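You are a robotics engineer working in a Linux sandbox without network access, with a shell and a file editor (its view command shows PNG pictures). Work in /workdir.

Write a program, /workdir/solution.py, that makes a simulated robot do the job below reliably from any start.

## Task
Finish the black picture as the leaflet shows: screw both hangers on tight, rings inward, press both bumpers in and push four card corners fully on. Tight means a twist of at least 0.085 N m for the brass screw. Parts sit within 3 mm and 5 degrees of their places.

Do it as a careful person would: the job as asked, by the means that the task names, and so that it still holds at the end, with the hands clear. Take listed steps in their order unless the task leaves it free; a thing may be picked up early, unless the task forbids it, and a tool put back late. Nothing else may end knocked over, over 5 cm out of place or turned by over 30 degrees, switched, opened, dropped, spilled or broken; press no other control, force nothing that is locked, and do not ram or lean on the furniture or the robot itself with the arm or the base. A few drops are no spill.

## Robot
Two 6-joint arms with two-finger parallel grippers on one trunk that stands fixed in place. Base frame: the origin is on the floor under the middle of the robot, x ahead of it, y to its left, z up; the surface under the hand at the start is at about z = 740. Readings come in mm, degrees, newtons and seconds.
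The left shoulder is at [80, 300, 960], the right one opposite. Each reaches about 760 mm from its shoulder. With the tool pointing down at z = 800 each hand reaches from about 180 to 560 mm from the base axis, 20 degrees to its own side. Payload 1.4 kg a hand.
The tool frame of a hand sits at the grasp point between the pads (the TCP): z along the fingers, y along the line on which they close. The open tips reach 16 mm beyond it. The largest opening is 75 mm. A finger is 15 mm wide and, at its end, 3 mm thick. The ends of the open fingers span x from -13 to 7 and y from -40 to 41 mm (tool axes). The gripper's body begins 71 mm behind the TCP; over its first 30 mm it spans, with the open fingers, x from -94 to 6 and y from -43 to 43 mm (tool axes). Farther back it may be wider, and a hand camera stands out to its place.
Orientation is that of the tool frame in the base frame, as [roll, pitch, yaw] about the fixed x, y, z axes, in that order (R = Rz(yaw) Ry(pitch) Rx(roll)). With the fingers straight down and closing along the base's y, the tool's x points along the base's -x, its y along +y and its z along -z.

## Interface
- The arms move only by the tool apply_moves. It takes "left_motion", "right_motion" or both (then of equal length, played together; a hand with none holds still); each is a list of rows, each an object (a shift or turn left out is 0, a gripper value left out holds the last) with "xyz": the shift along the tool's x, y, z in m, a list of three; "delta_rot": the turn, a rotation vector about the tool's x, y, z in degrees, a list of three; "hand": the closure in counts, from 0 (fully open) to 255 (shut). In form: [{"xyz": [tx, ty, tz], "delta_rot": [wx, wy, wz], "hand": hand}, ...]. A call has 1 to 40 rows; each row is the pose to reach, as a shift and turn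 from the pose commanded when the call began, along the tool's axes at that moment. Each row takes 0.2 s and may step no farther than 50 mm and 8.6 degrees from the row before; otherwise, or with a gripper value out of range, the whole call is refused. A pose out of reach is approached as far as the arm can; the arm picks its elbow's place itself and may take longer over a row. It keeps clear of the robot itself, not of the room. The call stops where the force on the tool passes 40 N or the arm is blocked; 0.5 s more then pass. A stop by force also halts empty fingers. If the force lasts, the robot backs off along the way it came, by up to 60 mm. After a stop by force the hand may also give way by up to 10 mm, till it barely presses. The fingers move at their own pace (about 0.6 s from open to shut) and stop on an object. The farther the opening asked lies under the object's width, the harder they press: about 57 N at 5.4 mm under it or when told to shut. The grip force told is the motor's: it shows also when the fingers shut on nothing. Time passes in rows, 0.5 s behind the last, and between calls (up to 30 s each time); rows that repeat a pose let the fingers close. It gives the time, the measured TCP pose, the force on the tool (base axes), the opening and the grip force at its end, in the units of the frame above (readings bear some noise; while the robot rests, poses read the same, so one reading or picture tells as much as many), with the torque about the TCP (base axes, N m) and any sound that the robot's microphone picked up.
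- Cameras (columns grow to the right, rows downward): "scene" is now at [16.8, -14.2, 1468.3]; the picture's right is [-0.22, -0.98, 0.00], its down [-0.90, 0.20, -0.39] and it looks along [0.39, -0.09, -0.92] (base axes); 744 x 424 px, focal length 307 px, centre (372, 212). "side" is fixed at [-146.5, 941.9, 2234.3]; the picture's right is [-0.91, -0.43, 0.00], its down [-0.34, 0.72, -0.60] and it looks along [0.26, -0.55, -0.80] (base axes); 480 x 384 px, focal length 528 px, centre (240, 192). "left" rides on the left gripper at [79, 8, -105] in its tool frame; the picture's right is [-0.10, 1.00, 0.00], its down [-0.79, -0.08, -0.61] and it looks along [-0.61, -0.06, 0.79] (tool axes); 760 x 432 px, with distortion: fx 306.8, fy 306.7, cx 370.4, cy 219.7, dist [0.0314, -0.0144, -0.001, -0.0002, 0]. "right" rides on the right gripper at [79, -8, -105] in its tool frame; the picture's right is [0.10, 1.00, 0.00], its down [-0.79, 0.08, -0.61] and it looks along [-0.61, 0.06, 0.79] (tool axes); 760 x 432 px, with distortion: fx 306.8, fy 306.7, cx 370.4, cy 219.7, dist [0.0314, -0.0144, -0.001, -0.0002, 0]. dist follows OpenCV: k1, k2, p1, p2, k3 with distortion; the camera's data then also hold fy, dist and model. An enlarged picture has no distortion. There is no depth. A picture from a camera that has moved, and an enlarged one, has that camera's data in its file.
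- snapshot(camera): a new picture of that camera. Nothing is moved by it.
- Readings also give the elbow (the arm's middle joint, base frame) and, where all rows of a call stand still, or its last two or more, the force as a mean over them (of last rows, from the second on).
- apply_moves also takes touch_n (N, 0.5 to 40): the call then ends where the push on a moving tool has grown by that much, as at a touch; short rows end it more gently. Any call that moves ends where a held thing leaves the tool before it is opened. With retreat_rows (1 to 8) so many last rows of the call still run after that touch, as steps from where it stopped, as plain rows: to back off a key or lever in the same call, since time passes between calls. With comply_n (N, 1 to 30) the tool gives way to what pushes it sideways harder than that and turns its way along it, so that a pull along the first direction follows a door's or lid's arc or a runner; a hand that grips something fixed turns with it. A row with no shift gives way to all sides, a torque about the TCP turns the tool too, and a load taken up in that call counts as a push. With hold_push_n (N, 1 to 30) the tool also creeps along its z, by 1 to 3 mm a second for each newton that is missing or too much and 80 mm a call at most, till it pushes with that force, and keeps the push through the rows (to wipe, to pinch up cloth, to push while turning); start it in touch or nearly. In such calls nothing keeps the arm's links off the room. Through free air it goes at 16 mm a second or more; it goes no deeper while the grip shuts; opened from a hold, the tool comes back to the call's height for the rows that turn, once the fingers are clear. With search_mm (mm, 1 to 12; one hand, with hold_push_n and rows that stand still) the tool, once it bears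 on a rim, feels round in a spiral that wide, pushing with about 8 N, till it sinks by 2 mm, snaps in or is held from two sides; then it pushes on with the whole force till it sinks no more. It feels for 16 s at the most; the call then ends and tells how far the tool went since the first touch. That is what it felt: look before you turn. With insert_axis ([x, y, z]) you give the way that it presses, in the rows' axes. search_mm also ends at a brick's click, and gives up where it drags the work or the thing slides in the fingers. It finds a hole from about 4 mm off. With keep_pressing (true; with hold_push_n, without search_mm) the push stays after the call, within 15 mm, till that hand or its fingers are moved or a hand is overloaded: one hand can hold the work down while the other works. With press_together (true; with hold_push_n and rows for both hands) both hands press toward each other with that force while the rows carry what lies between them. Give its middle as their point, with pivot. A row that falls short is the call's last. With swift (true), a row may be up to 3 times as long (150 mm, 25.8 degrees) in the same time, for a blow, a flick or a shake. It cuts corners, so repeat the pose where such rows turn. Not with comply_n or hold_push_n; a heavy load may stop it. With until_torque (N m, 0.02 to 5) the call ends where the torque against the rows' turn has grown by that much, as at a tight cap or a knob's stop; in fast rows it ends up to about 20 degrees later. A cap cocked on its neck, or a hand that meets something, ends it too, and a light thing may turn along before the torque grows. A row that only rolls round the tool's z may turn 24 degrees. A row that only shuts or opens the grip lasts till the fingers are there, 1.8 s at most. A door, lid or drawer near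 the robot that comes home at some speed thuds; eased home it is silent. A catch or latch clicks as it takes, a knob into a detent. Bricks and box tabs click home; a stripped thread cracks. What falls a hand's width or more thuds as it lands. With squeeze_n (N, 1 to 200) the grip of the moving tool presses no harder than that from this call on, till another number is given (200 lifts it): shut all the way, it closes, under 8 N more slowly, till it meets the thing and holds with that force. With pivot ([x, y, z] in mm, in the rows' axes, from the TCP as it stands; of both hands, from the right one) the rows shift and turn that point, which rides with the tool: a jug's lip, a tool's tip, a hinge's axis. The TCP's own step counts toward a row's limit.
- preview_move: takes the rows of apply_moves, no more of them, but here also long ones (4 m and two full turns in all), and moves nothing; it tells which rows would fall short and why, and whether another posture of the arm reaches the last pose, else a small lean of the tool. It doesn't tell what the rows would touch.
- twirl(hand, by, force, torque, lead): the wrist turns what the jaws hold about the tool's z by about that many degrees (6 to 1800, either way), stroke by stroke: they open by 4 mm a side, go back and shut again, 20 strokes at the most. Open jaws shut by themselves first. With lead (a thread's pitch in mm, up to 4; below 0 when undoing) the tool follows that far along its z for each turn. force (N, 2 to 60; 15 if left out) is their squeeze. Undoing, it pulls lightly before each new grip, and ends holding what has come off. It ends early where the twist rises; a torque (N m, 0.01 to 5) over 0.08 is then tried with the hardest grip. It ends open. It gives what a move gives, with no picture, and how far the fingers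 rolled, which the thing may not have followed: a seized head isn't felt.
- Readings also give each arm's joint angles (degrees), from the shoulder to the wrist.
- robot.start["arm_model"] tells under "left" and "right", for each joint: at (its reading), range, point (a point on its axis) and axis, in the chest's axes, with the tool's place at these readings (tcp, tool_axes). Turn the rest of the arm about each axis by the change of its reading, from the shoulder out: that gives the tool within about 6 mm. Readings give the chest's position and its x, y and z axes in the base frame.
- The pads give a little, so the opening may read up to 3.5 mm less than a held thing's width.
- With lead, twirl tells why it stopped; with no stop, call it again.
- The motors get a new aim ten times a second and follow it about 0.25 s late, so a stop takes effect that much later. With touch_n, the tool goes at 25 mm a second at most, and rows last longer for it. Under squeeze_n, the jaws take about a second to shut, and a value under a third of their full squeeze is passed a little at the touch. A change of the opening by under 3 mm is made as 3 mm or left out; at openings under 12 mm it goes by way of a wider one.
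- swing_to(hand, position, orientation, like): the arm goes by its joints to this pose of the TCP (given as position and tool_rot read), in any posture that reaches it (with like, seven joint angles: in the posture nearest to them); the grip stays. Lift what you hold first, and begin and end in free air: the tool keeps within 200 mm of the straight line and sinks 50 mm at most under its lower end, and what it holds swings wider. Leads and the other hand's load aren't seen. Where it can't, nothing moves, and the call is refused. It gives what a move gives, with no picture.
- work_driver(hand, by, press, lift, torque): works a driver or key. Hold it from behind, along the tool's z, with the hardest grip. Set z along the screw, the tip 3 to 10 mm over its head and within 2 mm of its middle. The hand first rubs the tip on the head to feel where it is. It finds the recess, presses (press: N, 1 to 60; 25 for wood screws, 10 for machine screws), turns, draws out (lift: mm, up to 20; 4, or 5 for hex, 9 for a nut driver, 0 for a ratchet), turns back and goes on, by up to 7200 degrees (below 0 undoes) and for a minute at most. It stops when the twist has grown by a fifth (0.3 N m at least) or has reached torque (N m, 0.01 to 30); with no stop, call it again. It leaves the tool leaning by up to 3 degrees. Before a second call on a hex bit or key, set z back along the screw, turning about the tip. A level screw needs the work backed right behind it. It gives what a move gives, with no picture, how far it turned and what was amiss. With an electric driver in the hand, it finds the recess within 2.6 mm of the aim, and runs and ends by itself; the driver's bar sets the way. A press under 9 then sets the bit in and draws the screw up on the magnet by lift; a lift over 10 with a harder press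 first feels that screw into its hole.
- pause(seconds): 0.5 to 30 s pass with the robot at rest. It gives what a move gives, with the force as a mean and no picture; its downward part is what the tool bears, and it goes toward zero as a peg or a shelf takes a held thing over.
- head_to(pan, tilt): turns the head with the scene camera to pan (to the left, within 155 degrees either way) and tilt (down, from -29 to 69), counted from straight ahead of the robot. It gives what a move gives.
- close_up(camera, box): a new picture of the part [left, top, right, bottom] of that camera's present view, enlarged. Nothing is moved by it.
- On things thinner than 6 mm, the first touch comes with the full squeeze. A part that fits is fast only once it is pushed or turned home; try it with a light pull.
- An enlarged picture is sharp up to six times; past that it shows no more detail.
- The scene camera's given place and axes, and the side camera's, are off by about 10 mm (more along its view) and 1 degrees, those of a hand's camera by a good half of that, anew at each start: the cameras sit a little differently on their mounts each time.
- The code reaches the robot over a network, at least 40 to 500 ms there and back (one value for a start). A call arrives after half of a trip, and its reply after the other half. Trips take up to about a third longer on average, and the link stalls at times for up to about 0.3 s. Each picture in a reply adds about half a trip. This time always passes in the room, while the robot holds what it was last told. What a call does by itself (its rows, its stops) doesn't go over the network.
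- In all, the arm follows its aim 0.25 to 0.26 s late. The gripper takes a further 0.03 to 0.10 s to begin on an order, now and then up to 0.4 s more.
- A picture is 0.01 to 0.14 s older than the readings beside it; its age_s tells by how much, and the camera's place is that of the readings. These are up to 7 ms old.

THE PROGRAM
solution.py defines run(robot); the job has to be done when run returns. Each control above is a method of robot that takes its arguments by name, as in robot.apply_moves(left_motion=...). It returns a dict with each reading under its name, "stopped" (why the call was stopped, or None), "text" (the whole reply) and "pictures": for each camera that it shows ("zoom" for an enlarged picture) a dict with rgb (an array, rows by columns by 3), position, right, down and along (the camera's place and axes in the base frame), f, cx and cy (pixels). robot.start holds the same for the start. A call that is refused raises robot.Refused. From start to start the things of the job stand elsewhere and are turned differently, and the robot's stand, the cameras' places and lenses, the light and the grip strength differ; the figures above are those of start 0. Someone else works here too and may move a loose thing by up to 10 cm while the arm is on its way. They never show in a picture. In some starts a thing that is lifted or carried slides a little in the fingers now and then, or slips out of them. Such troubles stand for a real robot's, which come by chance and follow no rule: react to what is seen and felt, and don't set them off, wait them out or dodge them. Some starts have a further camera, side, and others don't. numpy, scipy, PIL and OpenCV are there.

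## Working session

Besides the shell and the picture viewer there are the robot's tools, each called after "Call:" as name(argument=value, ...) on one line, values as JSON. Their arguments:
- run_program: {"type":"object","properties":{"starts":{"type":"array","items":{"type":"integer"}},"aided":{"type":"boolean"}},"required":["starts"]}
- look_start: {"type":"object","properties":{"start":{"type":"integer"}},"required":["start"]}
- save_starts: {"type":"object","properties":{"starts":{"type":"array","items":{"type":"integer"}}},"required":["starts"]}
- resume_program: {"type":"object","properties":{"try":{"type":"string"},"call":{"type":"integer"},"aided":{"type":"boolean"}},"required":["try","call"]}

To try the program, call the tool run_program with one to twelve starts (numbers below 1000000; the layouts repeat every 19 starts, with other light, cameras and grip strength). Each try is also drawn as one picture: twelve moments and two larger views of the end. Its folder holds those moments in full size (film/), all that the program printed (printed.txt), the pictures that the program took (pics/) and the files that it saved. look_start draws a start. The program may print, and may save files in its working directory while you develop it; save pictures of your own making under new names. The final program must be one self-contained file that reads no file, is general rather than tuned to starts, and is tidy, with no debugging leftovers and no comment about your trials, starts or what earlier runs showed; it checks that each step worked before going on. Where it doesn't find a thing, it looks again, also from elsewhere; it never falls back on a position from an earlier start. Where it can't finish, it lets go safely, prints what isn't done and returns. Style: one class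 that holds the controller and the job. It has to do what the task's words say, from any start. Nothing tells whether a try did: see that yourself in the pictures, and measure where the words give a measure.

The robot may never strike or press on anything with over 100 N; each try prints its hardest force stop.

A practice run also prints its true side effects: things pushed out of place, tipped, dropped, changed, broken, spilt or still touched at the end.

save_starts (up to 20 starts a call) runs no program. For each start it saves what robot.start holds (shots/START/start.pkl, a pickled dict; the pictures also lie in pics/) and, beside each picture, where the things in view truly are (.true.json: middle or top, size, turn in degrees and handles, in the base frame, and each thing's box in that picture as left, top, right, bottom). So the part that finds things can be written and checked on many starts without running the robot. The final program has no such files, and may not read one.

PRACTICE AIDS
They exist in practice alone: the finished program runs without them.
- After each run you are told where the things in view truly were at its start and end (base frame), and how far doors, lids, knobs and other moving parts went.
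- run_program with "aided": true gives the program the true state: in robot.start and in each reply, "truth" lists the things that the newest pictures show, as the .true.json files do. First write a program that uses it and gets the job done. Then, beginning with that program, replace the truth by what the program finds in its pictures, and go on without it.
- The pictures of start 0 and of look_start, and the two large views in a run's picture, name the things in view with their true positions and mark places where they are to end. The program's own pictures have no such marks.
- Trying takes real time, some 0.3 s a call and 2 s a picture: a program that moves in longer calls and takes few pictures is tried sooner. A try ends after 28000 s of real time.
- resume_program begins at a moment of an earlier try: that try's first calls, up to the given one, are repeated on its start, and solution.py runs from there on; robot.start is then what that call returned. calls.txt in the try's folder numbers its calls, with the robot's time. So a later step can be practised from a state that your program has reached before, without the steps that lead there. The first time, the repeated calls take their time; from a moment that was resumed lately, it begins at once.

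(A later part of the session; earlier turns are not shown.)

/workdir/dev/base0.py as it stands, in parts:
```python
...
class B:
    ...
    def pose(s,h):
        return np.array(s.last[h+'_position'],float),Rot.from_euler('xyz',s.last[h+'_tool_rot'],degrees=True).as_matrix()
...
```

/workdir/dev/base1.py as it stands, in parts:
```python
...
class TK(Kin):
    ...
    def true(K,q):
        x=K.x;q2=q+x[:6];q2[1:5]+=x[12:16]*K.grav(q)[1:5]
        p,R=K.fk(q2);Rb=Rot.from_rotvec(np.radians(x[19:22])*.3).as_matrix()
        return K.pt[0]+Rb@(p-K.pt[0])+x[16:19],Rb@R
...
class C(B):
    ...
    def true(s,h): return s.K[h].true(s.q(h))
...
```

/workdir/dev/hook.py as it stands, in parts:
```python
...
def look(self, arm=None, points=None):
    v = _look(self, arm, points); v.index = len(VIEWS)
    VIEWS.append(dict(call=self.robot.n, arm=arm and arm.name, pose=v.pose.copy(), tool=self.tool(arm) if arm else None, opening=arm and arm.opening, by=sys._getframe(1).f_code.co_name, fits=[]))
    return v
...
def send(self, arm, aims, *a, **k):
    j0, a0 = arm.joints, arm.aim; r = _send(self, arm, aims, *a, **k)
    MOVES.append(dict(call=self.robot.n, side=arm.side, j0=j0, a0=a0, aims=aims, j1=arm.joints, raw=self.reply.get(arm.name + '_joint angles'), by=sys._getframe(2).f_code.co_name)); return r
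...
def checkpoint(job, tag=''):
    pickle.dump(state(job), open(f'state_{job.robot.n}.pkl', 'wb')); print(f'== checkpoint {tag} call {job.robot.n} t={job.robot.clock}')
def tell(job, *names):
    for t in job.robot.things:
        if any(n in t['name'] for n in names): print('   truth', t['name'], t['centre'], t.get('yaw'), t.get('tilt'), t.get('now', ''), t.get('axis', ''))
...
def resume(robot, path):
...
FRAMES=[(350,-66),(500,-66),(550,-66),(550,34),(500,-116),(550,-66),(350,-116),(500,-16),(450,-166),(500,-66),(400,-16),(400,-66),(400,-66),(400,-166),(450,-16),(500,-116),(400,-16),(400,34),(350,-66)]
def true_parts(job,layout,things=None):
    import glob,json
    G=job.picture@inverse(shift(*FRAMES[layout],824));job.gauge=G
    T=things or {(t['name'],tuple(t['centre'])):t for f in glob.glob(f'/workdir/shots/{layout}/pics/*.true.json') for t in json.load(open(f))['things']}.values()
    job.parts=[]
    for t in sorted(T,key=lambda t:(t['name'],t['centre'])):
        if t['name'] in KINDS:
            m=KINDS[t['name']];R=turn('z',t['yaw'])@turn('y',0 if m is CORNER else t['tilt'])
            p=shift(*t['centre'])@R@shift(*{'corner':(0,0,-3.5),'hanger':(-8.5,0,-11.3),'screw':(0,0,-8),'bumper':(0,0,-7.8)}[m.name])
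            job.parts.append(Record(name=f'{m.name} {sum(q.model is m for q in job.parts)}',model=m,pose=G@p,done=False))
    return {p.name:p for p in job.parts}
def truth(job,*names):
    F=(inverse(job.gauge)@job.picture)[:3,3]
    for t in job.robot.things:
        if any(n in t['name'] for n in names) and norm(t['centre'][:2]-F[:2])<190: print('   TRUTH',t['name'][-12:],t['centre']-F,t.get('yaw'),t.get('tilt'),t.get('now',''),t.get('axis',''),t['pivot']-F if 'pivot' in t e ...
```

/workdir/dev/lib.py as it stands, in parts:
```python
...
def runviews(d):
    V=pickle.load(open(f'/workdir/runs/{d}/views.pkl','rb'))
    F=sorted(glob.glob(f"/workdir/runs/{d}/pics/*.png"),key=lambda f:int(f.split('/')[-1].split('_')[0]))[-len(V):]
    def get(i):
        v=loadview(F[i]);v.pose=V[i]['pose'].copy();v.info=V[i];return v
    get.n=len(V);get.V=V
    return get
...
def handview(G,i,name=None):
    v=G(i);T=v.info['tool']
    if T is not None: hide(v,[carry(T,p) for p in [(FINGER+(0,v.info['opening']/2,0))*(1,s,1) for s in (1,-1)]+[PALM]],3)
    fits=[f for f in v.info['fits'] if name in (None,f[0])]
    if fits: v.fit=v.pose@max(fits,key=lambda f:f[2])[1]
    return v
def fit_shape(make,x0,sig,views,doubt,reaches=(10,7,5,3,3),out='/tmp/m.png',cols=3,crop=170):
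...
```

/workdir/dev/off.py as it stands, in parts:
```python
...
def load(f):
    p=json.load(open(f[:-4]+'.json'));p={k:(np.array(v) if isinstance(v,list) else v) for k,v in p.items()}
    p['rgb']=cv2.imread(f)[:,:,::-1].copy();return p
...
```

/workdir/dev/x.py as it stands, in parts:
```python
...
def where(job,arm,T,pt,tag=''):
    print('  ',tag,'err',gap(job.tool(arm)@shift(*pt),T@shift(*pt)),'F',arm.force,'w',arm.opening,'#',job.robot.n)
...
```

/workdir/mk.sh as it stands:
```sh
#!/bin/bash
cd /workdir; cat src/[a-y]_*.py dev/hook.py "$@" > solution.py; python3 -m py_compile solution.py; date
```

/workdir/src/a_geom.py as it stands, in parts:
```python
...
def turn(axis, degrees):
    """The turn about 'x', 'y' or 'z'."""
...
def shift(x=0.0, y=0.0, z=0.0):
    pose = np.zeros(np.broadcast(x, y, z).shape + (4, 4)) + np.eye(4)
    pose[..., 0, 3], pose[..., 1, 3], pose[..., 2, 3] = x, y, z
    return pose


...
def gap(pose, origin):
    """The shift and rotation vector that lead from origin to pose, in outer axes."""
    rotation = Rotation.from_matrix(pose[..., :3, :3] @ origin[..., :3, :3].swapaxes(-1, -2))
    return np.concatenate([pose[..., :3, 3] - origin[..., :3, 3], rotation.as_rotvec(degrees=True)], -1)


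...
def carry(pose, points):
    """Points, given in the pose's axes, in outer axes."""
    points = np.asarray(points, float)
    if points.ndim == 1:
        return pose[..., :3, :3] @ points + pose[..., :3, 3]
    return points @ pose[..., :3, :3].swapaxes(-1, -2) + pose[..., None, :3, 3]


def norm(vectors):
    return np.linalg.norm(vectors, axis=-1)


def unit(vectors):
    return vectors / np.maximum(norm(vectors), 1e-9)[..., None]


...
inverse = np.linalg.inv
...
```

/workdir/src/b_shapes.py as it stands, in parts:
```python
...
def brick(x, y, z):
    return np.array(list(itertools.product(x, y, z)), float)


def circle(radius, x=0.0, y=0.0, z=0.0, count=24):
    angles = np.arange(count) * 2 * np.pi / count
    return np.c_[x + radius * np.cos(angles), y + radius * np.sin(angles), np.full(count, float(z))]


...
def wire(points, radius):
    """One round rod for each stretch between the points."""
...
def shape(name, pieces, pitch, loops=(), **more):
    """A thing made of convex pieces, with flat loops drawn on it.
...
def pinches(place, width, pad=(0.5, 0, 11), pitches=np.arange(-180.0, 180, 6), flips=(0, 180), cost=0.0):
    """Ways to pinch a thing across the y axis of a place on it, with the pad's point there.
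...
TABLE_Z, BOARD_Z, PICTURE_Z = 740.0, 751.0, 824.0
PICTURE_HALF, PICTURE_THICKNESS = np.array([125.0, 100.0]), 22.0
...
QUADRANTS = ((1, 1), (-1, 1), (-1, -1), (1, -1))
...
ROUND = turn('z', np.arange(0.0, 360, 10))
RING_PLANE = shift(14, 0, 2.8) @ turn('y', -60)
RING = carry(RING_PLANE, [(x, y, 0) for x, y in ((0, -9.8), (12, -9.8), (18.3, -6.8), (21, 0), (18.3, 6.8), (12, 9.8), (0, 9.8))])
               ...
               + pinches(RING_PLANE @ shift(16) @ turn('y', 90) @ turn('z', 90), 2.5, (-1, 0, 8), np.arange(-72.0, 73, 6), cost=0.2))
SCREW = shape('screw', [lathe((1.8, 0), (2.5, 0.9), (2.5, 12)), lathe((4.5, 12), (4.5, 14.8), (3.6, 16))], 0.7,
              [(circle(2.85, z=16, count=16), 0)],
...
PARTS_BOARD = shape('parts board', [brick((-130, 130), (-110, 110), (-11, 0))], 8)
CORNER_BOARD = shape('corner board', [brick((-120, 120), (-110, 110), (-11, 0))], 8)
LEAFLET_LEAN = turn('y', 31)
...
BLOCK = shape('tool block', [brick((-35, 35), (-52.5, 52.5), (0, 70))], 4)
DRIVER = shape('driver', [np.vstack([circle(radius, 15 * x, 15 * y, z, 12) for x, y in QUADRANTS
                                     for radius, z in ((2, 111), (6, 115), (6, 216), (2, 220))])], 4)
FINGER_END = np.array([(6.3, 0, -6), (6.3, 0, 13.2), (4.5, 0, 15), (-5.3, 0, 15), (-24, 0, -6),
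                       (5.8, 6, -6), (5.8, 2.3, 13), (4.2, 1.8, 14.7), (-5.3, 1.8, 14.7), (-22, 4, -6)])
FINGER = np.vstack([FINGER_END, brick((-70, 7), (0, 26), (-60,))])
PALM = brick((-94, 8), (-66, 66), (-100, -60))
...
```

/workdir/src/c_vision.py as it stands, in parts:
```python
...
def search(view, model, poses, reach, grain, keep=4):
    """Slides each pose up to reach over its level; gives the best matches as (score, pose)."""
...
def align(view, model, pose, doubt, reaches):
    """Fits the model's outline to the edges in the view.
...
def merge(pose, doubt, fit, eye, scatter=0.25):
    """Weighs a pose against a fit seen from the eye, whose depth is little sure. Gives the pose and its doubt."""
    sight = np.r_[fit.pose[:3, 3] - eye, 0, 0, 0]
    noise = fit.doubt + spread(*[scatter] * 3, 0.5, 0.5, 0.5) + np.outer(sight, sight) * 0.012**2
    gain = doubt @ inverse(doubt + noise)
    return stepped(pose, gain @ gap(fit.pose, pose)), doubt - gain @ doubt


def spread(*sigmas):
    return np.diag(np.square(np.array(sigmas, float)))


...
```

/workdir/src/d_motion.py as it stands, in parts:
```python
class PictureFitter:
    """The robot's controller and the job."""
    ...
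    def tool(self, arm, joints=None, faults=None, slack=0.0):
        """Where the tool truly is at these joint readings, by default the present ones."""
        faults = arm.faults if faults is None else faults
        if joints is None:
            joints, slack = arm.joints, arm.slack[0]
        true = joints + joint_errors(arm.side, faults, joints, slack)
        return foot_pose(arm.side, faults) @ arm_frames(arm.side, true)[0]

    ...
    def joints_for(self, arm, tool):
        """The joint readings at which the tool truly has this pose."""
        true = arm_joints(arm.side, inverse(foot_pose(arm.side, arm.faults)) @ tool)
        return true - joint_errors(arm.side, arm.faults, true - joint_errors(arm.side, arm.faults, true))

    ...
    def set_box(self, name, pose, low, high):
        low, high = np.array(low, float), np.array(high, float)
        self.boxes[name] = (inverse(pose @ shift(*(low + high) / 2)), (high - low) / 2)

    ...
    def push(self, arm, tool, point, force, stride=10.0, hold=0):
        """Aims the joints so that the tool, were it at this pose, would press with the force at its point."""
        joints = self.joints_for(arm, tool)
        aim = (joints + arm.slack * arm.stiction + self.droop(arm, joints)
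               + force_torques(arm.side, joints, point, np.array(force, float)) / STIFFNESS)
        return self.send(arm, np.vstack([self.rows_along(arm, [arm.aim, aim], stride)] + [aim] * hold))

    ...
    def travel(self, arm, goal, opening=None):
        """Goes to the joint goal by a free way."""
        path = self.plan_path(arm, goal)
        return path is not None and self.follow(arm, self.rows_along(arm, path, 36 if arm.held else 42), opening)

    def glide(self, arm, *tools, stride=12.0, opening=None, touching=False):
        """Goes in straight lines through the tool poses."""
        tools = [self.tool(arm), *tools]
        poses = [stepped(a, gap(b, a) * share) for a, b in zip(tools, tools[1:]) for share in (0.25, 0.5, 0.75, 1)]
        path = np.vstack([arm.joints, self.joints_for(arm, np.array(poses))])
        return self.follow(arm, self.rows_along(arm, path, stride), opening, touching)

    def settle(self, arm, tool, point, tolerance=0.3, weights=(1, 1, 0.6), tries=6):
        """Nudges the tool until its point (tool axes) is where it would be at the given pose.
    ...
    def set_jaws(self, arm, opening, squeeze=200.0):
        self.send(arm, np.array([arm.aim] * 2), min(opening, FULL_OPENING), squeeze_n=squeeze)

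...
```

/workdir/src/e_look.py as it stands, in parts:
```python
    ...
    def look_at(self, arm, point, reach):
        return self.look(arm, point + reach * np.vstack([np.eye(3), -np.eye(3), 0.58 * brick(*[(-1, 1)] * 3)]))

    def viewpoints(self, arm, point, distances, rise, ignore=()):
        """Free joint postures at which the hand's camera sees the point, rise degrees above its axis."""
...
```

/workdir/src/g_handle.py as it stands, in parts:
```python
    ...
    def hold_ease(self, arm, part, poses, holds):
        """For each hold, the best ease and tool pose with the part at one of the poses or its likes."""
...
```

View /tmp/m.png

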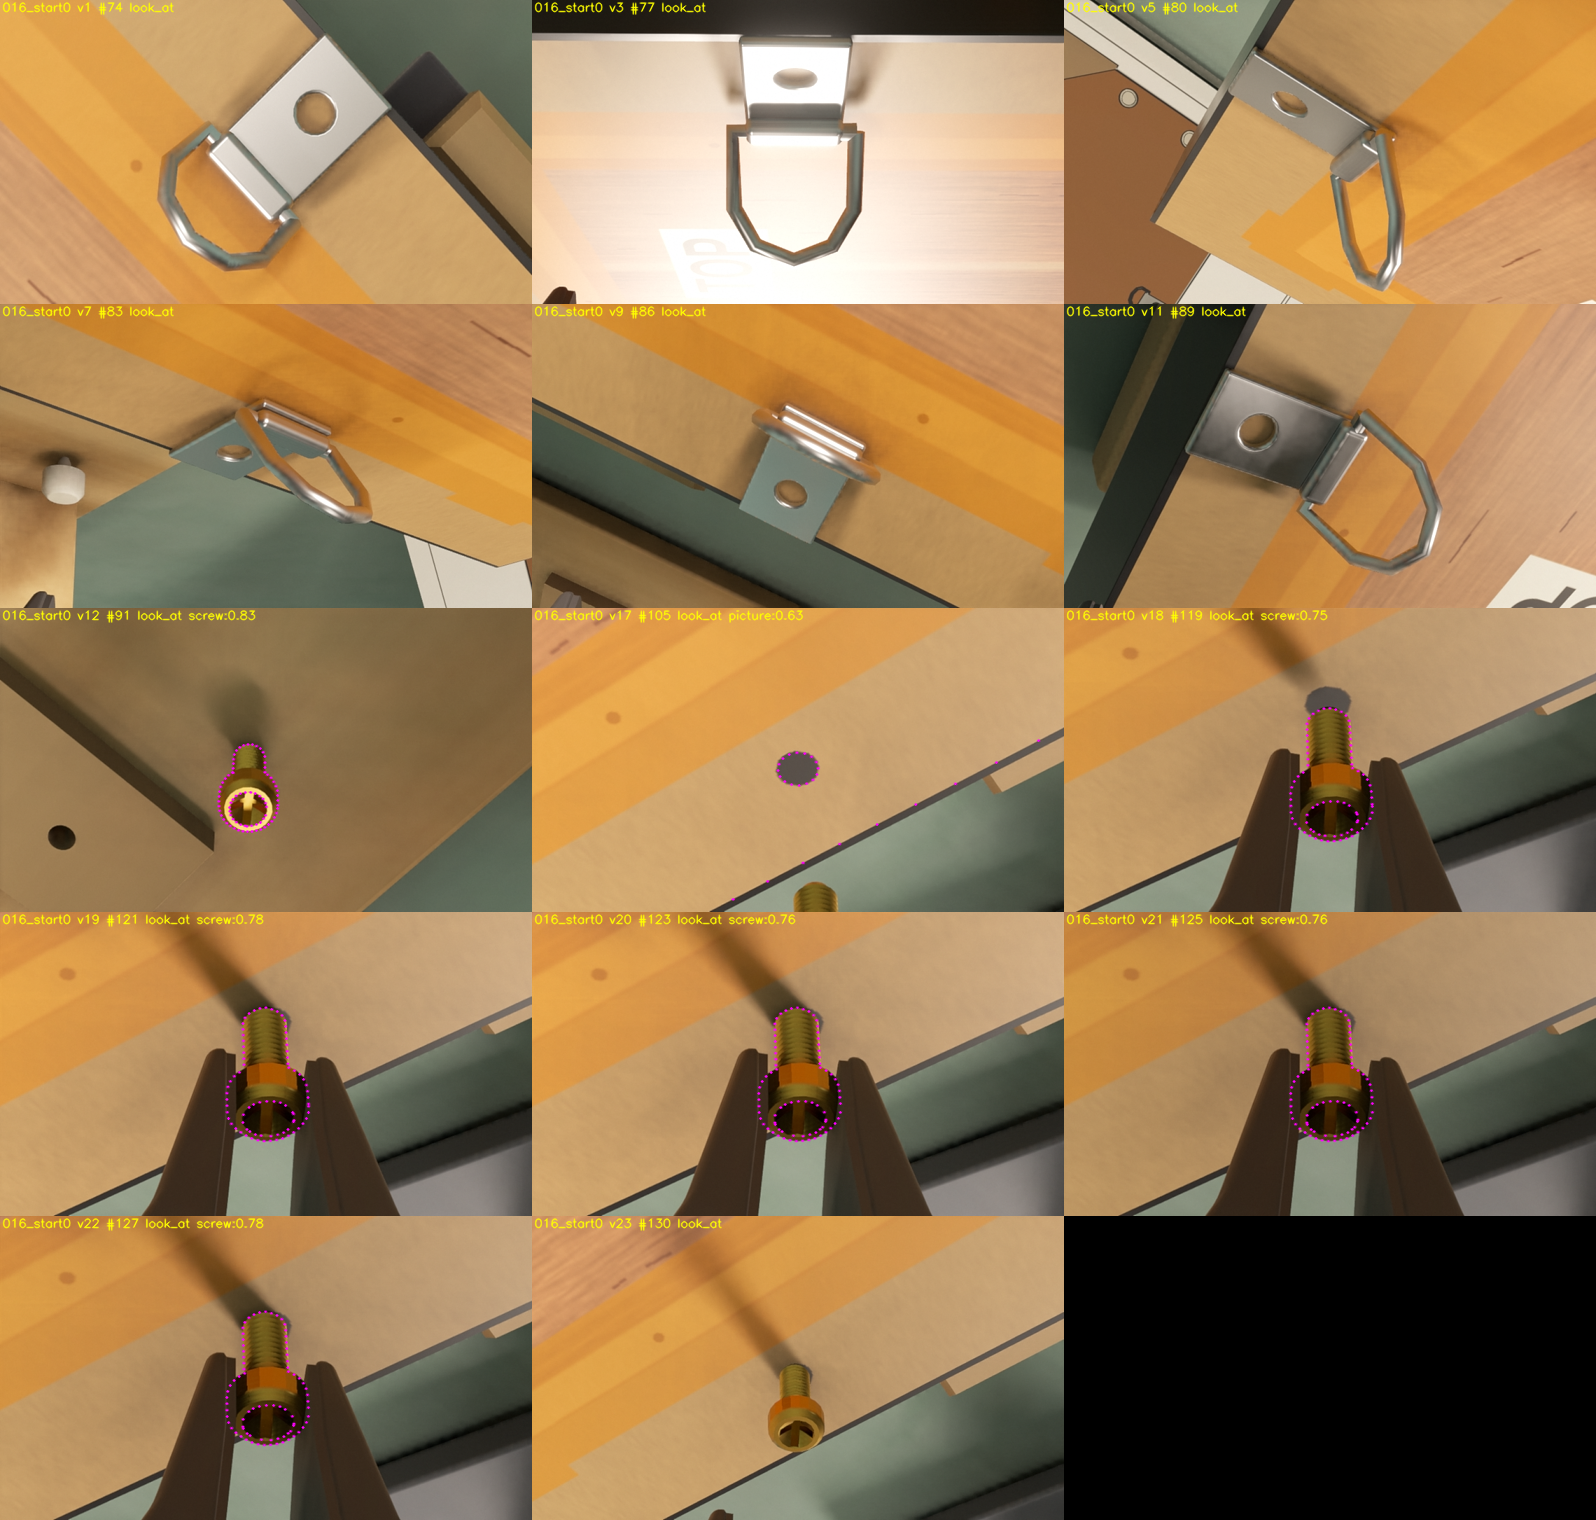

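```bash
cd /workdir && cat dev/off.py | head -70; cat > dev/t15.py <<'E'
exec(open('/workdir/dev/lib.py').read())
G=runviews('016_start0');P=pickle.load(open('runs/015_start0/state_104.pkl','rb'))['picture']
def make(x0,pw,t,b0,b1,bh,bw,rx,rz,ang,w,s,mx,my,top,r,hole,dx,dy,dz,yaw):
    RP=shift(rx,0,rz)@turn('y',-ang);R=carry(RP,[[0,-w,0],[s,-w,0],[mx,-my,0],[top,0,0],[mx,my,0],[s,w,0],[0,w,0]]);D=shift(dx,dy,dz)@turn('z',yaw)
    return shape('hanger',[carry(D,p) for p in [brick((x0,13),(-pw,pw),(0,t)),np.vstack([brick((b0,b1),(-bw,bw),(1.8,bh-.8)),brick((b0+.8,b1-.8),(-bw,bw),(1,bh))])]+wire(R,r)],1.2,[(carry(D,circle(hole,z=t,count=16)),0)])
x0=dict(x0=-9,pw=7.5,t=1.2,b0=12,b1=16,bh=4.5,bw=7.5,rx=14,rz=2.8,ang=60,w=9.7,s=12,mx=18.3,my=6.8,top=21,r=1.1,hole=3,dx=0,dy=0,dz=0,yaw=0)
M=make(**x0);views=[]
for i in (1,3,5,7,9,11):
    f=handview(G,i-1,'picture').fit;v=handview(G,i)
    v.pose=P@inverse(f)@v.pose
    views.append(v)
p=search(views[0],M,[P@shift(36,-89.5)@turn('z',89)],4,.3)[0][1];p=align(views[0],M,p,spread(1,1,.01,.01,.01,3),(8,4,2)).pose;print(gap(inverse(P)@p,np.eye(4)))
for v in views: v.fit=p
fit_shape(make,x0,dict(ang=3),views,spread(.15,.15,.15,.1,.1,.1),reaches=(10,8,6,4,3,3))
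E
python3 dev/t15.py
```

```text
exec(open('/workdir/dev/base0.py').read());exec(open('/workdir/dev/kin0.py').read())
import json,glob,sys,os
from scipy.optimize import least_squares
def load(f):
    p=json.load(open(f[:-4]+'.json'));p={k:(np.array(v) if isinstance(v,list) else v) for k,v in p.items()}
    p['rgb']=cv2.imread(f)[:,:,::-1].copy();return p
class Cam:
    def __init__(s,p):
        s.rgb=p.get('rgb');s.p=np.array(p['position'],float);s.R=Rot.from_matrix(np.array([p['right'],p['down'],p['along']]).T).as_matrix()
        s.K=np.array([[p['f'],0,p['cx']-.5],[0,p.get('fy',p['f']),p['cy']-.5],[0,0,1.]]);s.d=np.array(p.get('dist',[0]*5),float)
    def proj(s,P,p=None,R=None):
        X=(np.atleast_2d(P)-(s.p if p is None else p))@(s.R if R is None else R)
        z=np.maximum(X[:,2],1);x,y=X[:,0]/z,X[:,1]/z;r=np.minimum(x*x+y*y,2.6);k1,k2,p1,p2,_=s.d
        g=1+k1*r+k2*r*r
        return np.c_[s.K[0,0]*(x*g+2*p1*x*y+p2*(r+2*x*x))+s.K[0,2],s.K[1,1]*(y*g+p1*(r+2*y*y)+2*p2*x*y)+s.K[1,2]]
    def ray(s,uv):
        u=cv2.undistortPoints(np.array(uv,float).reshape(-1,1,2),s.K,s.d).reshape(-1,2)
        d=np.c_[u,np.ones(len(u))]@s.R.T;return d/np.linalg.norm(d,axis=1)[:,None]
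    def at(s,uv,z):
        d=s.ray(uv);return s.p+d*((z-s.p[2])/d[:,2])[:,None]
    def samp(s,P,img=None):
        uv=s.proj(P.reshape(-1,3)).reshape(P.shape[:-1]+(2,)).astype(np.float32)
        return cv2.remap(s.rgb if img is None else img,uv[...,0],uv[...,1],cv2.INTER_LINEAR)
    def fit(s,P,uv,sc=.5):
        f=lambda x:(s.proj(P,s.p+x[:3],Rot.from_rotvec(x[3:]/200).as_matrix()@s.R)-uv).ravel()
        r=least_squares(f,np.zeros(6),loss='soft_l1',f_scale=2)
        r=least_squares(f,r.x,loss='cauchy',f_scale=sc)
        s.p=s.p+r.x[:3];s.R=Rot.from_rotvec(r.x[3:]/200).as_matrix()@s.R
        return np.linalg.norm(r.fun.reshape(-1,2),axis=1)
_T=None
def frame_loc(c,C):
    global _T
    if _T is None:
        p=load('/workdir/runs/002_start0/pics/006_zoom.png')
        g=(p['rgb'].max(2)<90).astype(np.uint8);n,l,st,ce=cv2.connectedComponentsWithStats(g)
        src=[ce[np.argmin(np.linalg.norm(ce-u,axis=1))] for u in ([238,169],[474,125],[356,347],[446,328])]+[[200,67],[464.5,20],[553.5,329],[254,389]]
        dst=np.float32([[14,89],[186,89],[70,235],[130,235],[0,0],[200,0],[200,250],[0,250]])+40
        H=cv2.findHomography(np.float32(src),dst)[0]
        _T=cv2.warpPerspective(cv2.GaussianBlur(p['rgb'],(0,0),.7),H,(281,331))
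    i,j=np.mgrid[:331,:281];G=np.dstack([C[0]+165-i,C[1]+140-j,0*i+824.]).astype(float)
    hp=lambda a:(lambda a:a-cv2.GaussianBlur(a,(0,0),5))(np.log(a.astype(np.float32)+20))
    T=hp(_T)
    for rad,hs in ((34,20),(10,13),(4,11),(3,11)):
        W0=c.samp(G);W=hp(W0);P=[];U=[];W=np.pad(W,((40,40),(40,40),(0,0)))
        for y in range(54,280,13):
            for x in range(54,230,13):
                t=T[y-hs:y+hs+1,x-hs:x+hs+1]
                gx,gy=np.gradient(t.sum(2));e=np.linalg.eigvalsh([[np.mean(gx*gx),np.mean(gx*gy)],[np.mean(gx*gy),np.mean(gy*gy)]])
                if e[0]<.15*e[1]:continue
                m=cv2.matchTemplate(W[40+y-hs-rad:40+y+hs+rad+1,40+x-hs-rad:40+x+hs+rad+1],t,cv2.TM_CCOEFF_NORMED)
                _,v,_,(a,b)=cv2.minMaxLoc(m)
                if v<(.5 if rad>20 else .7) or not(0<a<2*rad and 0<b<2*rad):continue
                da=.5*(m[b,a-1]-m[b,a+1])/(m[b,a-1]-2*v+m[b,a+1]);db=.5*(m[b-1,a]-m[b+1,a])/(m[b-1,a]-2*v+m[b+1,a])
                P.append(G[y,x]);U.append(G[y,x]-[b+db-rad,a+da-rad,0])
        if len(P)<8:return None
        P=np.array(P);U=c.proj(np.array(U));r=c.fit(P,U)
    k=r<1
    return (P[k],U[k],np.median(r)) if k.sum()>20 else None
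[ 36.27 -90.91   0.    -0.     0.    89.08]
[0.62 0.59 0.6  0.51 0.64 0.64] {'x0': -8.59, 'pw': 7.12, 't': 1.75, 'b0': 11.77, 'b1': 15.89, 'bh': 4.9, 'bw': 7.36, 'rx': 13.67, 'rz': 3.09, 'ang': 57.03, 'w': 9.54, 's': 11.89, 'mx': 18.19, 'my': 6.39, 'top': 20.83, 'r': 1.17, 'hole': 3.14, 'dx': -0.06, 'dy': -0.35, 'dz': -0.33, 'yaw': 0.3}
[[-0.33  0.16 -0.03 -0.   -0.02  0.02]
 [ 0.04 -0.04 -0.04  0.   -0.    0.01]
 [-0.15  0.05 -0.26 -0.02 -0.01  0.  ]
 [ 0.27  0.02  0.32  0.02 -0.   -0.01]
 [ 0.07 -0.02  0.04 -0.    0.   -0.01]
 [ 0.11 -0.17 -0.04  0.01  0.   -0.01]]
```

View /tmp/m.png

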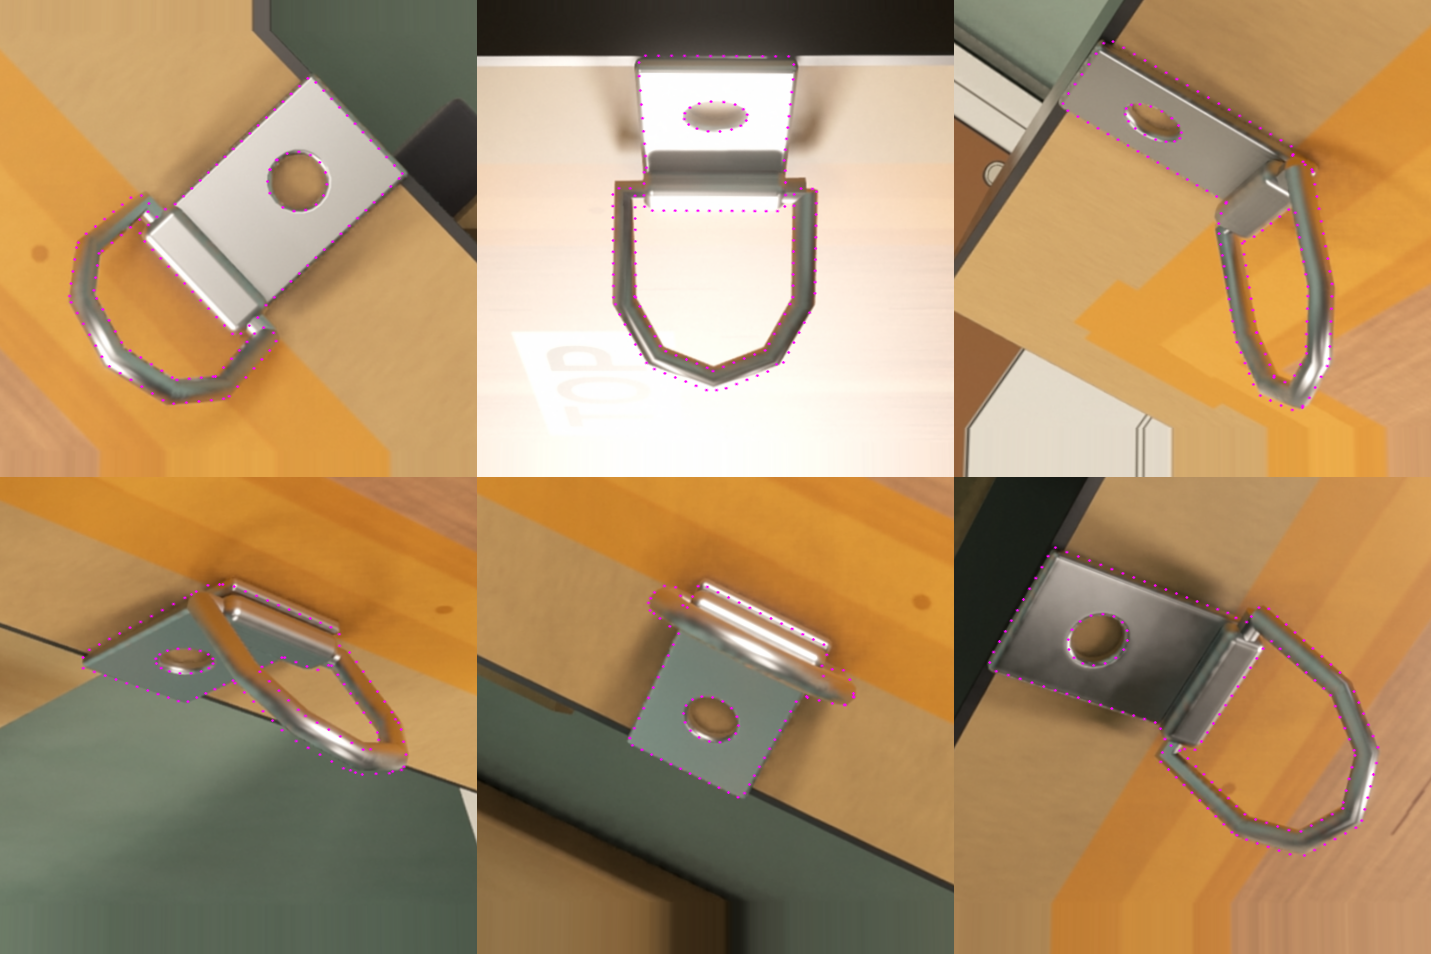

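```bash
cd /workdir && python3 - <<'E'
s=open('src/b_shapes.py').read()
a=s.index("RING_PLANE = ");b=s.index("SCREW = shape")
s=s[:a]+'''RING_PLANE = shift(13.6, 0, 2.8) @ turn('y', -58)
RING = carry(RING_PLANE, [(x, y, 0) for x, y in ((0, -9.5), (11.8, -9.5), (18, -6.5), (20.6, 0), (18, 6.5), (11.8, 9.5), (0, 9.5))])
HANGER = shape('hanger', [brick((-8.5, 15.4), (-7, 7), (0, 1.45)), brick((11.8, 15.4), (-7, 7), (1.5, 4.4))]
               + wire(RING, 1.1), 1.2, [(circle(3.05, z=1.45, count=16), 0), (circle(3.05, count=16)[::-1], 0)],
               alike=np.eye(4)[None], squeeze=25, play=7,
               holds=pinches(RING_PLANE @ shift(8.5) @ turn('y', 58), 22, (0.5, 0, 10))
               + pinches(RING_PLANE @ shift(16) @ turn('y', 90) @ turn('z', 90), 3.5, (-1, 0, 8), np.arange(-72.0, 73, 6), cost=0.2))
'''+s[b:]
a=s.index("DRIVER = shape");b=s.index("FINGER_END =")
s=s[:a]+'''DRIVER = shape('driver', [np.vstack([circle(radius, 15 * x, 15 * y, z, 12) for x, y in QUADRANTS
                                     for radius, z in ((2, 111), (6, 115), (6, 216), (2, 220))])], 4,
               alike=turn('z', np.array([0.0, 90, 180, 270])), squeeze=200, play=12,
               holds=pinches(shift(z=170), 42, (-8, 0, -8), np.arange(-100.0, 101, 5), flips=(0,)))
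'''+s[b:]
open('src/b_shapes.py','w').write(s)
s=open('dev/hook.py').read()
s=s.replace("'hanger':(-8.5,0,-11.3)","'hanger':(-10,0,-11.3)")
open('dev/hook.py','w').write(s)
E
cat > dev/fake.py <<'E'
import glob,json,pickle,time,sys
exec(''.join(open(f).read() for f in sorted(glob.glob('/workdir/src/[a-y]_*.py')))+open('/workdir/dev/hook.py').read())
def things(L): return list({(t['name'],tuple(t['centre'])):t for f in glob.glob(f'/workdir/shots/{L}/pics/*.true.json') for t in json.load(open(f))['things']}.values())
def fake(L):
    R=Record(start=pickle.load(open(f'/workdir/shots/{L}/start.pkl','rb')),n=0);job=PictureFitter(R);T={t['name']:t for t in things(L)}
    job.picture=shift(*FRAMES[L],824);self=job
    for a in job.arms: a.joints=a.aim=np.array([52.0*a.side,-22,112,84,0,-20*a.side]);a.calibrated=True
    self.set_box('table', shift(z=TABLE_Z), (0, -1500, -60), (1500, 1500, 0))
    self.set_box('picture', self.picture, (*-PICTURE_HALF, -PICTURE_THICKNESS), (*PICTURE_HALF, 0))
    self.set_box('cradle along', self.picture, (-139, -22, -84), (139, 22, -10))
    self.set_box('cradle across', self.picture, (-22, -114, -84), (22, 114, -10))
    d=T['electric cross screwdriver'];D=shift(*d['centre'][:2],757)@turn('z',d['yaw']+90)
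    job.driver=Record(name='driver',model=DRIVER,pose=D);B=D@shift(-85,30,-6);c=T['corner board'];job.boards=[B,shift(*c['centre'][:2],751)@turn('z',c['yaw']+90)]
    for m,p in zip((PARTS_BOARD,CORNER_BOARD),job.boards): self.set_box(m.name,p,m.points.min(0),m.points.max(0))
    self.set_box('rack', self.boards[0], (-21, -94, 0), (9, 79, 7))
    self.set_box('fence', self.picture, (-600, -900, -200), (800, -590, 800))
    l=T.get('hanger leaflet');LP=shift(*l['centre'][:2],740)@turn('z',l['yaw']+90)@shift(-78) if l else job.picture@shift(240,0,-84)
    self.set_box('leaflet', LP @ LEAFLET_LEAN, (-4, -220, 0), (60, 220, 308))
    self.set_box('block', D@shift(z=-6), BLOCK.points.min(0), BLOCK.points.max(0))
    self.set_box('driver', D, (-26, -24, 60), (26, 24, 222))
    true_parts(job,L)
    return job
E
cat > dev/t16.py <<'E'
exec(open('/workdir/dev/fake.py').read())
for h in (150,185):
  H=pinches(shift(z=h), 42, (-8, 0, -8), np.arange(-100.0, 101, 10), flips=(0,))
  print(h,' '*12,' '.join(f'{x.pitch:4.0f}' for x in H))
  for L in (0,1,2,3,6,8,13,17):
    job=fake(L);arm=job.arms[0]
    E=[job.hold_ease(arm,job.driver,p,H)[0] for p in (job.driver.pose,job.driver.pose@shift(z=85),job.picture@shift(36,85,15),job.picture@shift(36,-85,15))]
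    print(f'{L:2d} {str(FRAMES[L]):13s}',' '.join(''.join('.' if e<0 else str(min(9,int(e*10))) for e in c) for c in np.array(E).T))
E
python3 dev/t16.py
```

```text
150              -100  -90  -80  -70  -60  -50  -40  -30  -20  -10    0   10   20   30   40   50   60   70   80   90  100
 0 (350, -66)    .... .999 9999 9999 9999 9999 9999 9999 9959 96.9 9..1 91.6 94.9 96.9 98.9 98.9 96.9 91.9 0..3 .... ....
 1 (500, -66)    .692 7999 9999 9999 9999 9999 99.9 99.9 9... .... .... .... .... .... .... .... ...2 ...2 .... .... ....
 2 (550, -66)    .997 9999 9999 9999 9999 9909 99.9 9... .... .... .... .... .... .... .... .... .... .... .... .... ....
 3 (550, 34)     .999 9999 9999 9929 99.9 99.9 99.. 9... .... .... .... .... .... .... .... .... .... .... .... .... ....
 6 (350, -116)   .... .995 9999 9999 9999 9999 9999 9999 9999 94.9 9..2 92.5 97.7 99.9 99.9 99.8 99.6 99.0 22.. .... ....
 8 (450, -166)   .4.. 7999 9999 9999 9999 9999 9999 9999 9.59 ...0 .... 0... 8.0. 9.7. 938. 998. 996. 661. .... .... ....
13 (400, -166)   .... 3999 9999 9999 9999 9999 9999 9999 9599 9..8 0... 3.10 5041 6651 776. 776. 554. .... .... .... ....Traceback (most recent call last):
  File "/workdir/dev/t16.py", line 6, in <module>
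    job=fake(L);arm=job.arms[0]
  File "<string>", line 13, in fake
KeyError: 'corner board'
```

```bash
cd /workdir && sed -i "s/c=T\['corner board'\];/c=T.get('corner board') or dict(centre=np.mean([t['centre'] for t in things(L) if 'protector' in t['name']],0),yaw=T['corner protector']['yaw']+90);/" dev/fake.py && cat >> dev/x.py <<'E'
def watch(job,arm,point,dist=(170.,220.,280.),want=None,rise=15):
    J,C=job.viewpoints(arm,point,dist,rise);d=C[:,:3,3]-point
    m=-norm(d)/300+(unit(d)@unit(np.array(want,float)) if want is not None else 0)*2
    i=m.argmax();print('watch',d[i],J[i]);return job.travel(arm,J[i],75)
E
cat > dev/e13.py <<'E'
def experiment(robot):
    job=resume(robot,'016_start0/state_130.pkl');arm,left=job.arms;P={p.name:p for p in job.parts}
    D=job.driver;D.name='driver';D.model=DRIVER;print(gap(inverse(job.gauge)@D.pose,np.eye(4)))
    hold=[h for h in DRIVER.holds if h.pitch==-70][0]
    e,t=job.hold_ease(arm,D,D.pose,[hold]);T=t[0];print(e,job.joints_for(arm,T))
    print(job.travel(arm,job.joints_for(arm,T@shift(z=-90)),75));doubt=spread(6,6,3,1,1,5)
    for z in (-45,0):
        v=job.look(arm);f=align(v,DRIVER,D.pose,spread(5,5,3,.7,.7,4),(10,6,3,2));p,doubt=merge(D.pose,doubt,f,v.pose[:3,3]);print(gap(f.pose,D.pose),gap(p,D.pose),f.score);D.pose=p
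        T=job.hold_ease(arm,D,D.pose,[hold])[1][0];job.glide(arm,T@shift(z=z))
    print(job.settle(arm,T,(0,0,0),.7,(1,1,1),10))
    job.set_jaws(arm,0,200);job.send(arm,np.array([arm.aim]*3));arm.held=D;arm.grip=inverse(job.tool(arm))@D.pose;print(arm.opening,job.reply['right_grasp_force']);tell(job,'driver','block')
    pt=arm.grip[:3,3];arm.weight=3.
    for z in (0,10,30,90):
        job.push(arm,shift(z=z)@T,pt,(0,0,0));where(job,arm,shift(z=z)@T,pt);tell(job,'shaft','block')
    del job.boxes['driver']
    G=P['screw 0'].pose@shift(z=16)
    H=Record(name='driver',model=Record(alike=ROUND,play=5));e,t=job.hold_ease(arm,H,G,[hold]);T=t[0];print(e)
    job.glide(arm,shift(z=130)@job.tool(arm)@shift(0,0,0),stride=25)
    job.glide(arm,shift(z=90)@T,shift(z=20)@T,stride=30);where(job,arm,shift(z=20)@T,pt)
    for want in ((-1,1,.5),(1,1,.5)):
        watch(job,left,G[:3,3]+(0,0,30),want=want,rise=0);job.look(left);job.look_at(left,G[:3,3]+(0,0,10),28);truth(job,'shaft','screw')
    job.look_at(None,G[:3,3],40)
    job.T=T;checkpoint(job)
E
./mk.sh dev/x.py dev/e13.py
```

```text
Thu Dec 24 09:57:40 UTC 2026
```

Call:
resume_program(try="016_start0", call=130, aided=true)

```text
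start 0: the program ran to its end; ended at 204 s after 24 calls; force stops 0; side effects: hang tools power is still touched; picture: runs/017_start0/film.png
truly, at the start (base frame, mm): corner protector middle [275.0, 308.0, 754.0], turned 175.0 degrees; corner protector middle [267.0, 208.0, 754.0], turned 175.0 degrees; corner protector middle [382.0, 199.0, 754.0], turned 175.0 degrees; corner protector middle [391.0, 298.0, 754.0], turned 175.0 degrees; strap hanger middle [227.0, -336.0, 762.0], turned 23.0 degrees; strap hanger middle [274.0, -434.0, 762.0], turned 14.0 degrees; brass screw middle [311.0, -306.0, 759.0], turned 37.0 degrees; wall bumper middle [441.0, -325.0, 759.0], turned -62.0 degrees; brass screw middle [408.0, -333.0, 759.0], turned 83.0 degrees; wall bumper middle [249.0, -518.0, 748.0], turned -101.0 degrees; electric cross screwdriver middle [430.0, -410.0, 910.0], turned -90.0 degrees; way bar (green end pushed in: it drives in; red: o middle [425.0, -410.0, 859.0], slid to 5.0 (shut -5.0, open 5.0); black picture frame middle [350.0, -66.0, 813.0], turned -90.0 degrees; corner board middle [329.0, 253.0, 745.0], turned -95.0 degrees; electric cross screwdriver shaft middle [430.0, -411.0, 806.0], turned to -0.0 degrees (shut 0.0, open 360.0); picture cradle middle [350.0, -66.0, 777.0], turned -90.0 degrees
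truly, at the end (base frame, mm): corner protector middle [275.0, 308.0, 754.0], turned 175.0 degrees; corner protector middle [267.0, 208.0, 754.0], turned 175.0 degrees; corner protector middle [382.0, 199.0, 754.0], turned 175.0 degrees; corner protector middle [391.0, 298.0, 754.0], turned 175.0 degrees; strap hanger middle [227.0, -336.0, 762.0], turned 23.0 degrees; strap hanger middle [385.0, -149.0, 835.0], turned 88.0 degrees; brass screw middle [386.0, 18.0, 831.0], turned 49.0 degrees; wall bumper middle [249.0, -518.0, 748.0], turned -101.0 degrees; electric cross screwdriver middle [381.0, 6.0, 995.0], turned -41.0 degrees; way bar (green end pushed in: it drives in; red: o middle [375.0, -1.0, 945.0], slid to 5.0 (shut -5.0, open 5.0); electric cross screwdriver shaft middle [375.0, -1.0, 891.0], turned to -0.1 degrees (shut 0.0, open 360.0); black picture frame middle [350.0, -67.0, 813.0], turned -91.0 degrees; picture cradle middle [350.0, -66.0, 777.0], turned -90.0 degrees; corner board middle [329.0, 253.0, 745.0], turned -95.0 degrees; hanger leaflet middle [669.0, -67.0, 873.0], turned -100.0 degrees
truly, parts that move: way bar (green end pushed in: it drives in; red: o slides from -5 (shut) to 5 (open) mm: 5 at the start, 5 to 5 on the way, 5 at the end; electric cross screwdriver shaft turns from 0 (shut) to 360 (open) degrees: -0 at the start, -0.1 to -0 on the way, -0.1 at the end
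```

```bash
cd /workdir && cat runs/017*/out.txt; python3 show.py '017*' 2 1 0:7
```

```text
[ 430.11 -411.03  756.28   -0.01   -0.16   -0.46]
[1.17] [-24.88  -0.04 150.46 -38.03  21.72   6.3 ]
True
[ 1.1   0.02  2.65 -0.8   0.15  1.1 ] [ 1.79  0.07  2.1  -0.62  0.12  0.79] 0.903073075347574
[-1.36  0.27  1.19 -0.22  0.05  0.26] [-0.66  0.18  0.55 -0.09  0.02  0.13] 0.8238057519338893
0.36109353220551826
41.7 57.5
   truth electric cross screwdriver [429.0, -410.0, 910.0] -90.0 1  
   truth electric cross screwdriver shaft [430.0, -411.0, 806.0] None None -0.1 [-0.01, 0.01, 1.0]
   truth tool block [430.0, -411.0, 786.0] -90.0 0  
    err [-0.26 -2.43  1.36 -0.74 -0.15 -0.13] F [-0.4 -0.3 -1.6] w 41.7 # 142
   truth electric cross screwdriver shaft [430.0, -411.0, 806.0] None None -0.1 [-0.01, 0.01, 1.0]
   truth tool block [430.0, -411.0, 786.0] -90.0 0  
    err [-1.43 -2.71 -2.33 -0.54  0.04 -0.26] F [ 0.8  0.3 -7.8] w 41.7 # 143
   truth electric cross screwdriver shaft [429.0, -410.0, 812.0] None None -0.1 [-0.01, 0.01, 1.0]
   truth tool block [429.0, -411.0, 786.0] -90.0 0  
    err [-1.4  -1.44 -2.88 -0.36  0.12 -0.1 ] F [ 0.1 -0.1 -5.1] w 41.7 # 144
   truth electric cross screwdriver shaft [429.0, -410.0, 832.0] None None -0.1 [-0.01, 0.0, 1.0]
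   truth tool block [429.0, -410.0, 786.0] -90.0 0  
    err [-2.14 -0.82 -3.31 -0.28  0.21 -0.01] F [ 0.8 -1.5 -4.1] w 41.7 # 145
   truth electric cross screwdriver shaft [429.0, -410.0, 891.0] None None -0.1 [-0.01, 0.0, 1.0]
   truth tool block [429.0, -410.0, 786.0] -90.0 0  
[1.3]
    err [-1.24 -1.32  0.99 -0.52  0.07 -0.07] F [ 0.7  0.5 -1.1] w 41.7 # 147
watch [-99.04 118.03  71.85] [-30.94  15.23 112.9   21.93 -23.45   9.77]
   TRUTH brass screw [36. 84.  7.] 49.0 0   
   TRUTH  screwdriver [ 36.  72. 175.] -42.0 4   
   TRUTH driver shaft [32. 66. 72.] None None -0.1 [0.04, 0.06, 1.0] [30. 63. 23.]
watch [ 99.04 118.03  71.85] [-32.59  37.14  75.39  65.46 -27.73 -90.86]
   >> #151 left hand out of reach, approached as far as the arm can: row 4 (row 4: the arm would meet the other arm; short by 1.0 mm and 3.0 degrees)
   TRUTH brass screw [36. 84.  7.] 49.0 0   
   TRUTH  screwdriver [ 31.  72. 171.] -41.0 5   
   TRUTH driver shaft [25. 65. 67.] None None -0.1 [0.06, 0.07, 1.0] [22. 61. 18.]
== checkpoint  call 154 t=202.3
wall 65.33738231658936 cpu 0.895056505 views 7
```

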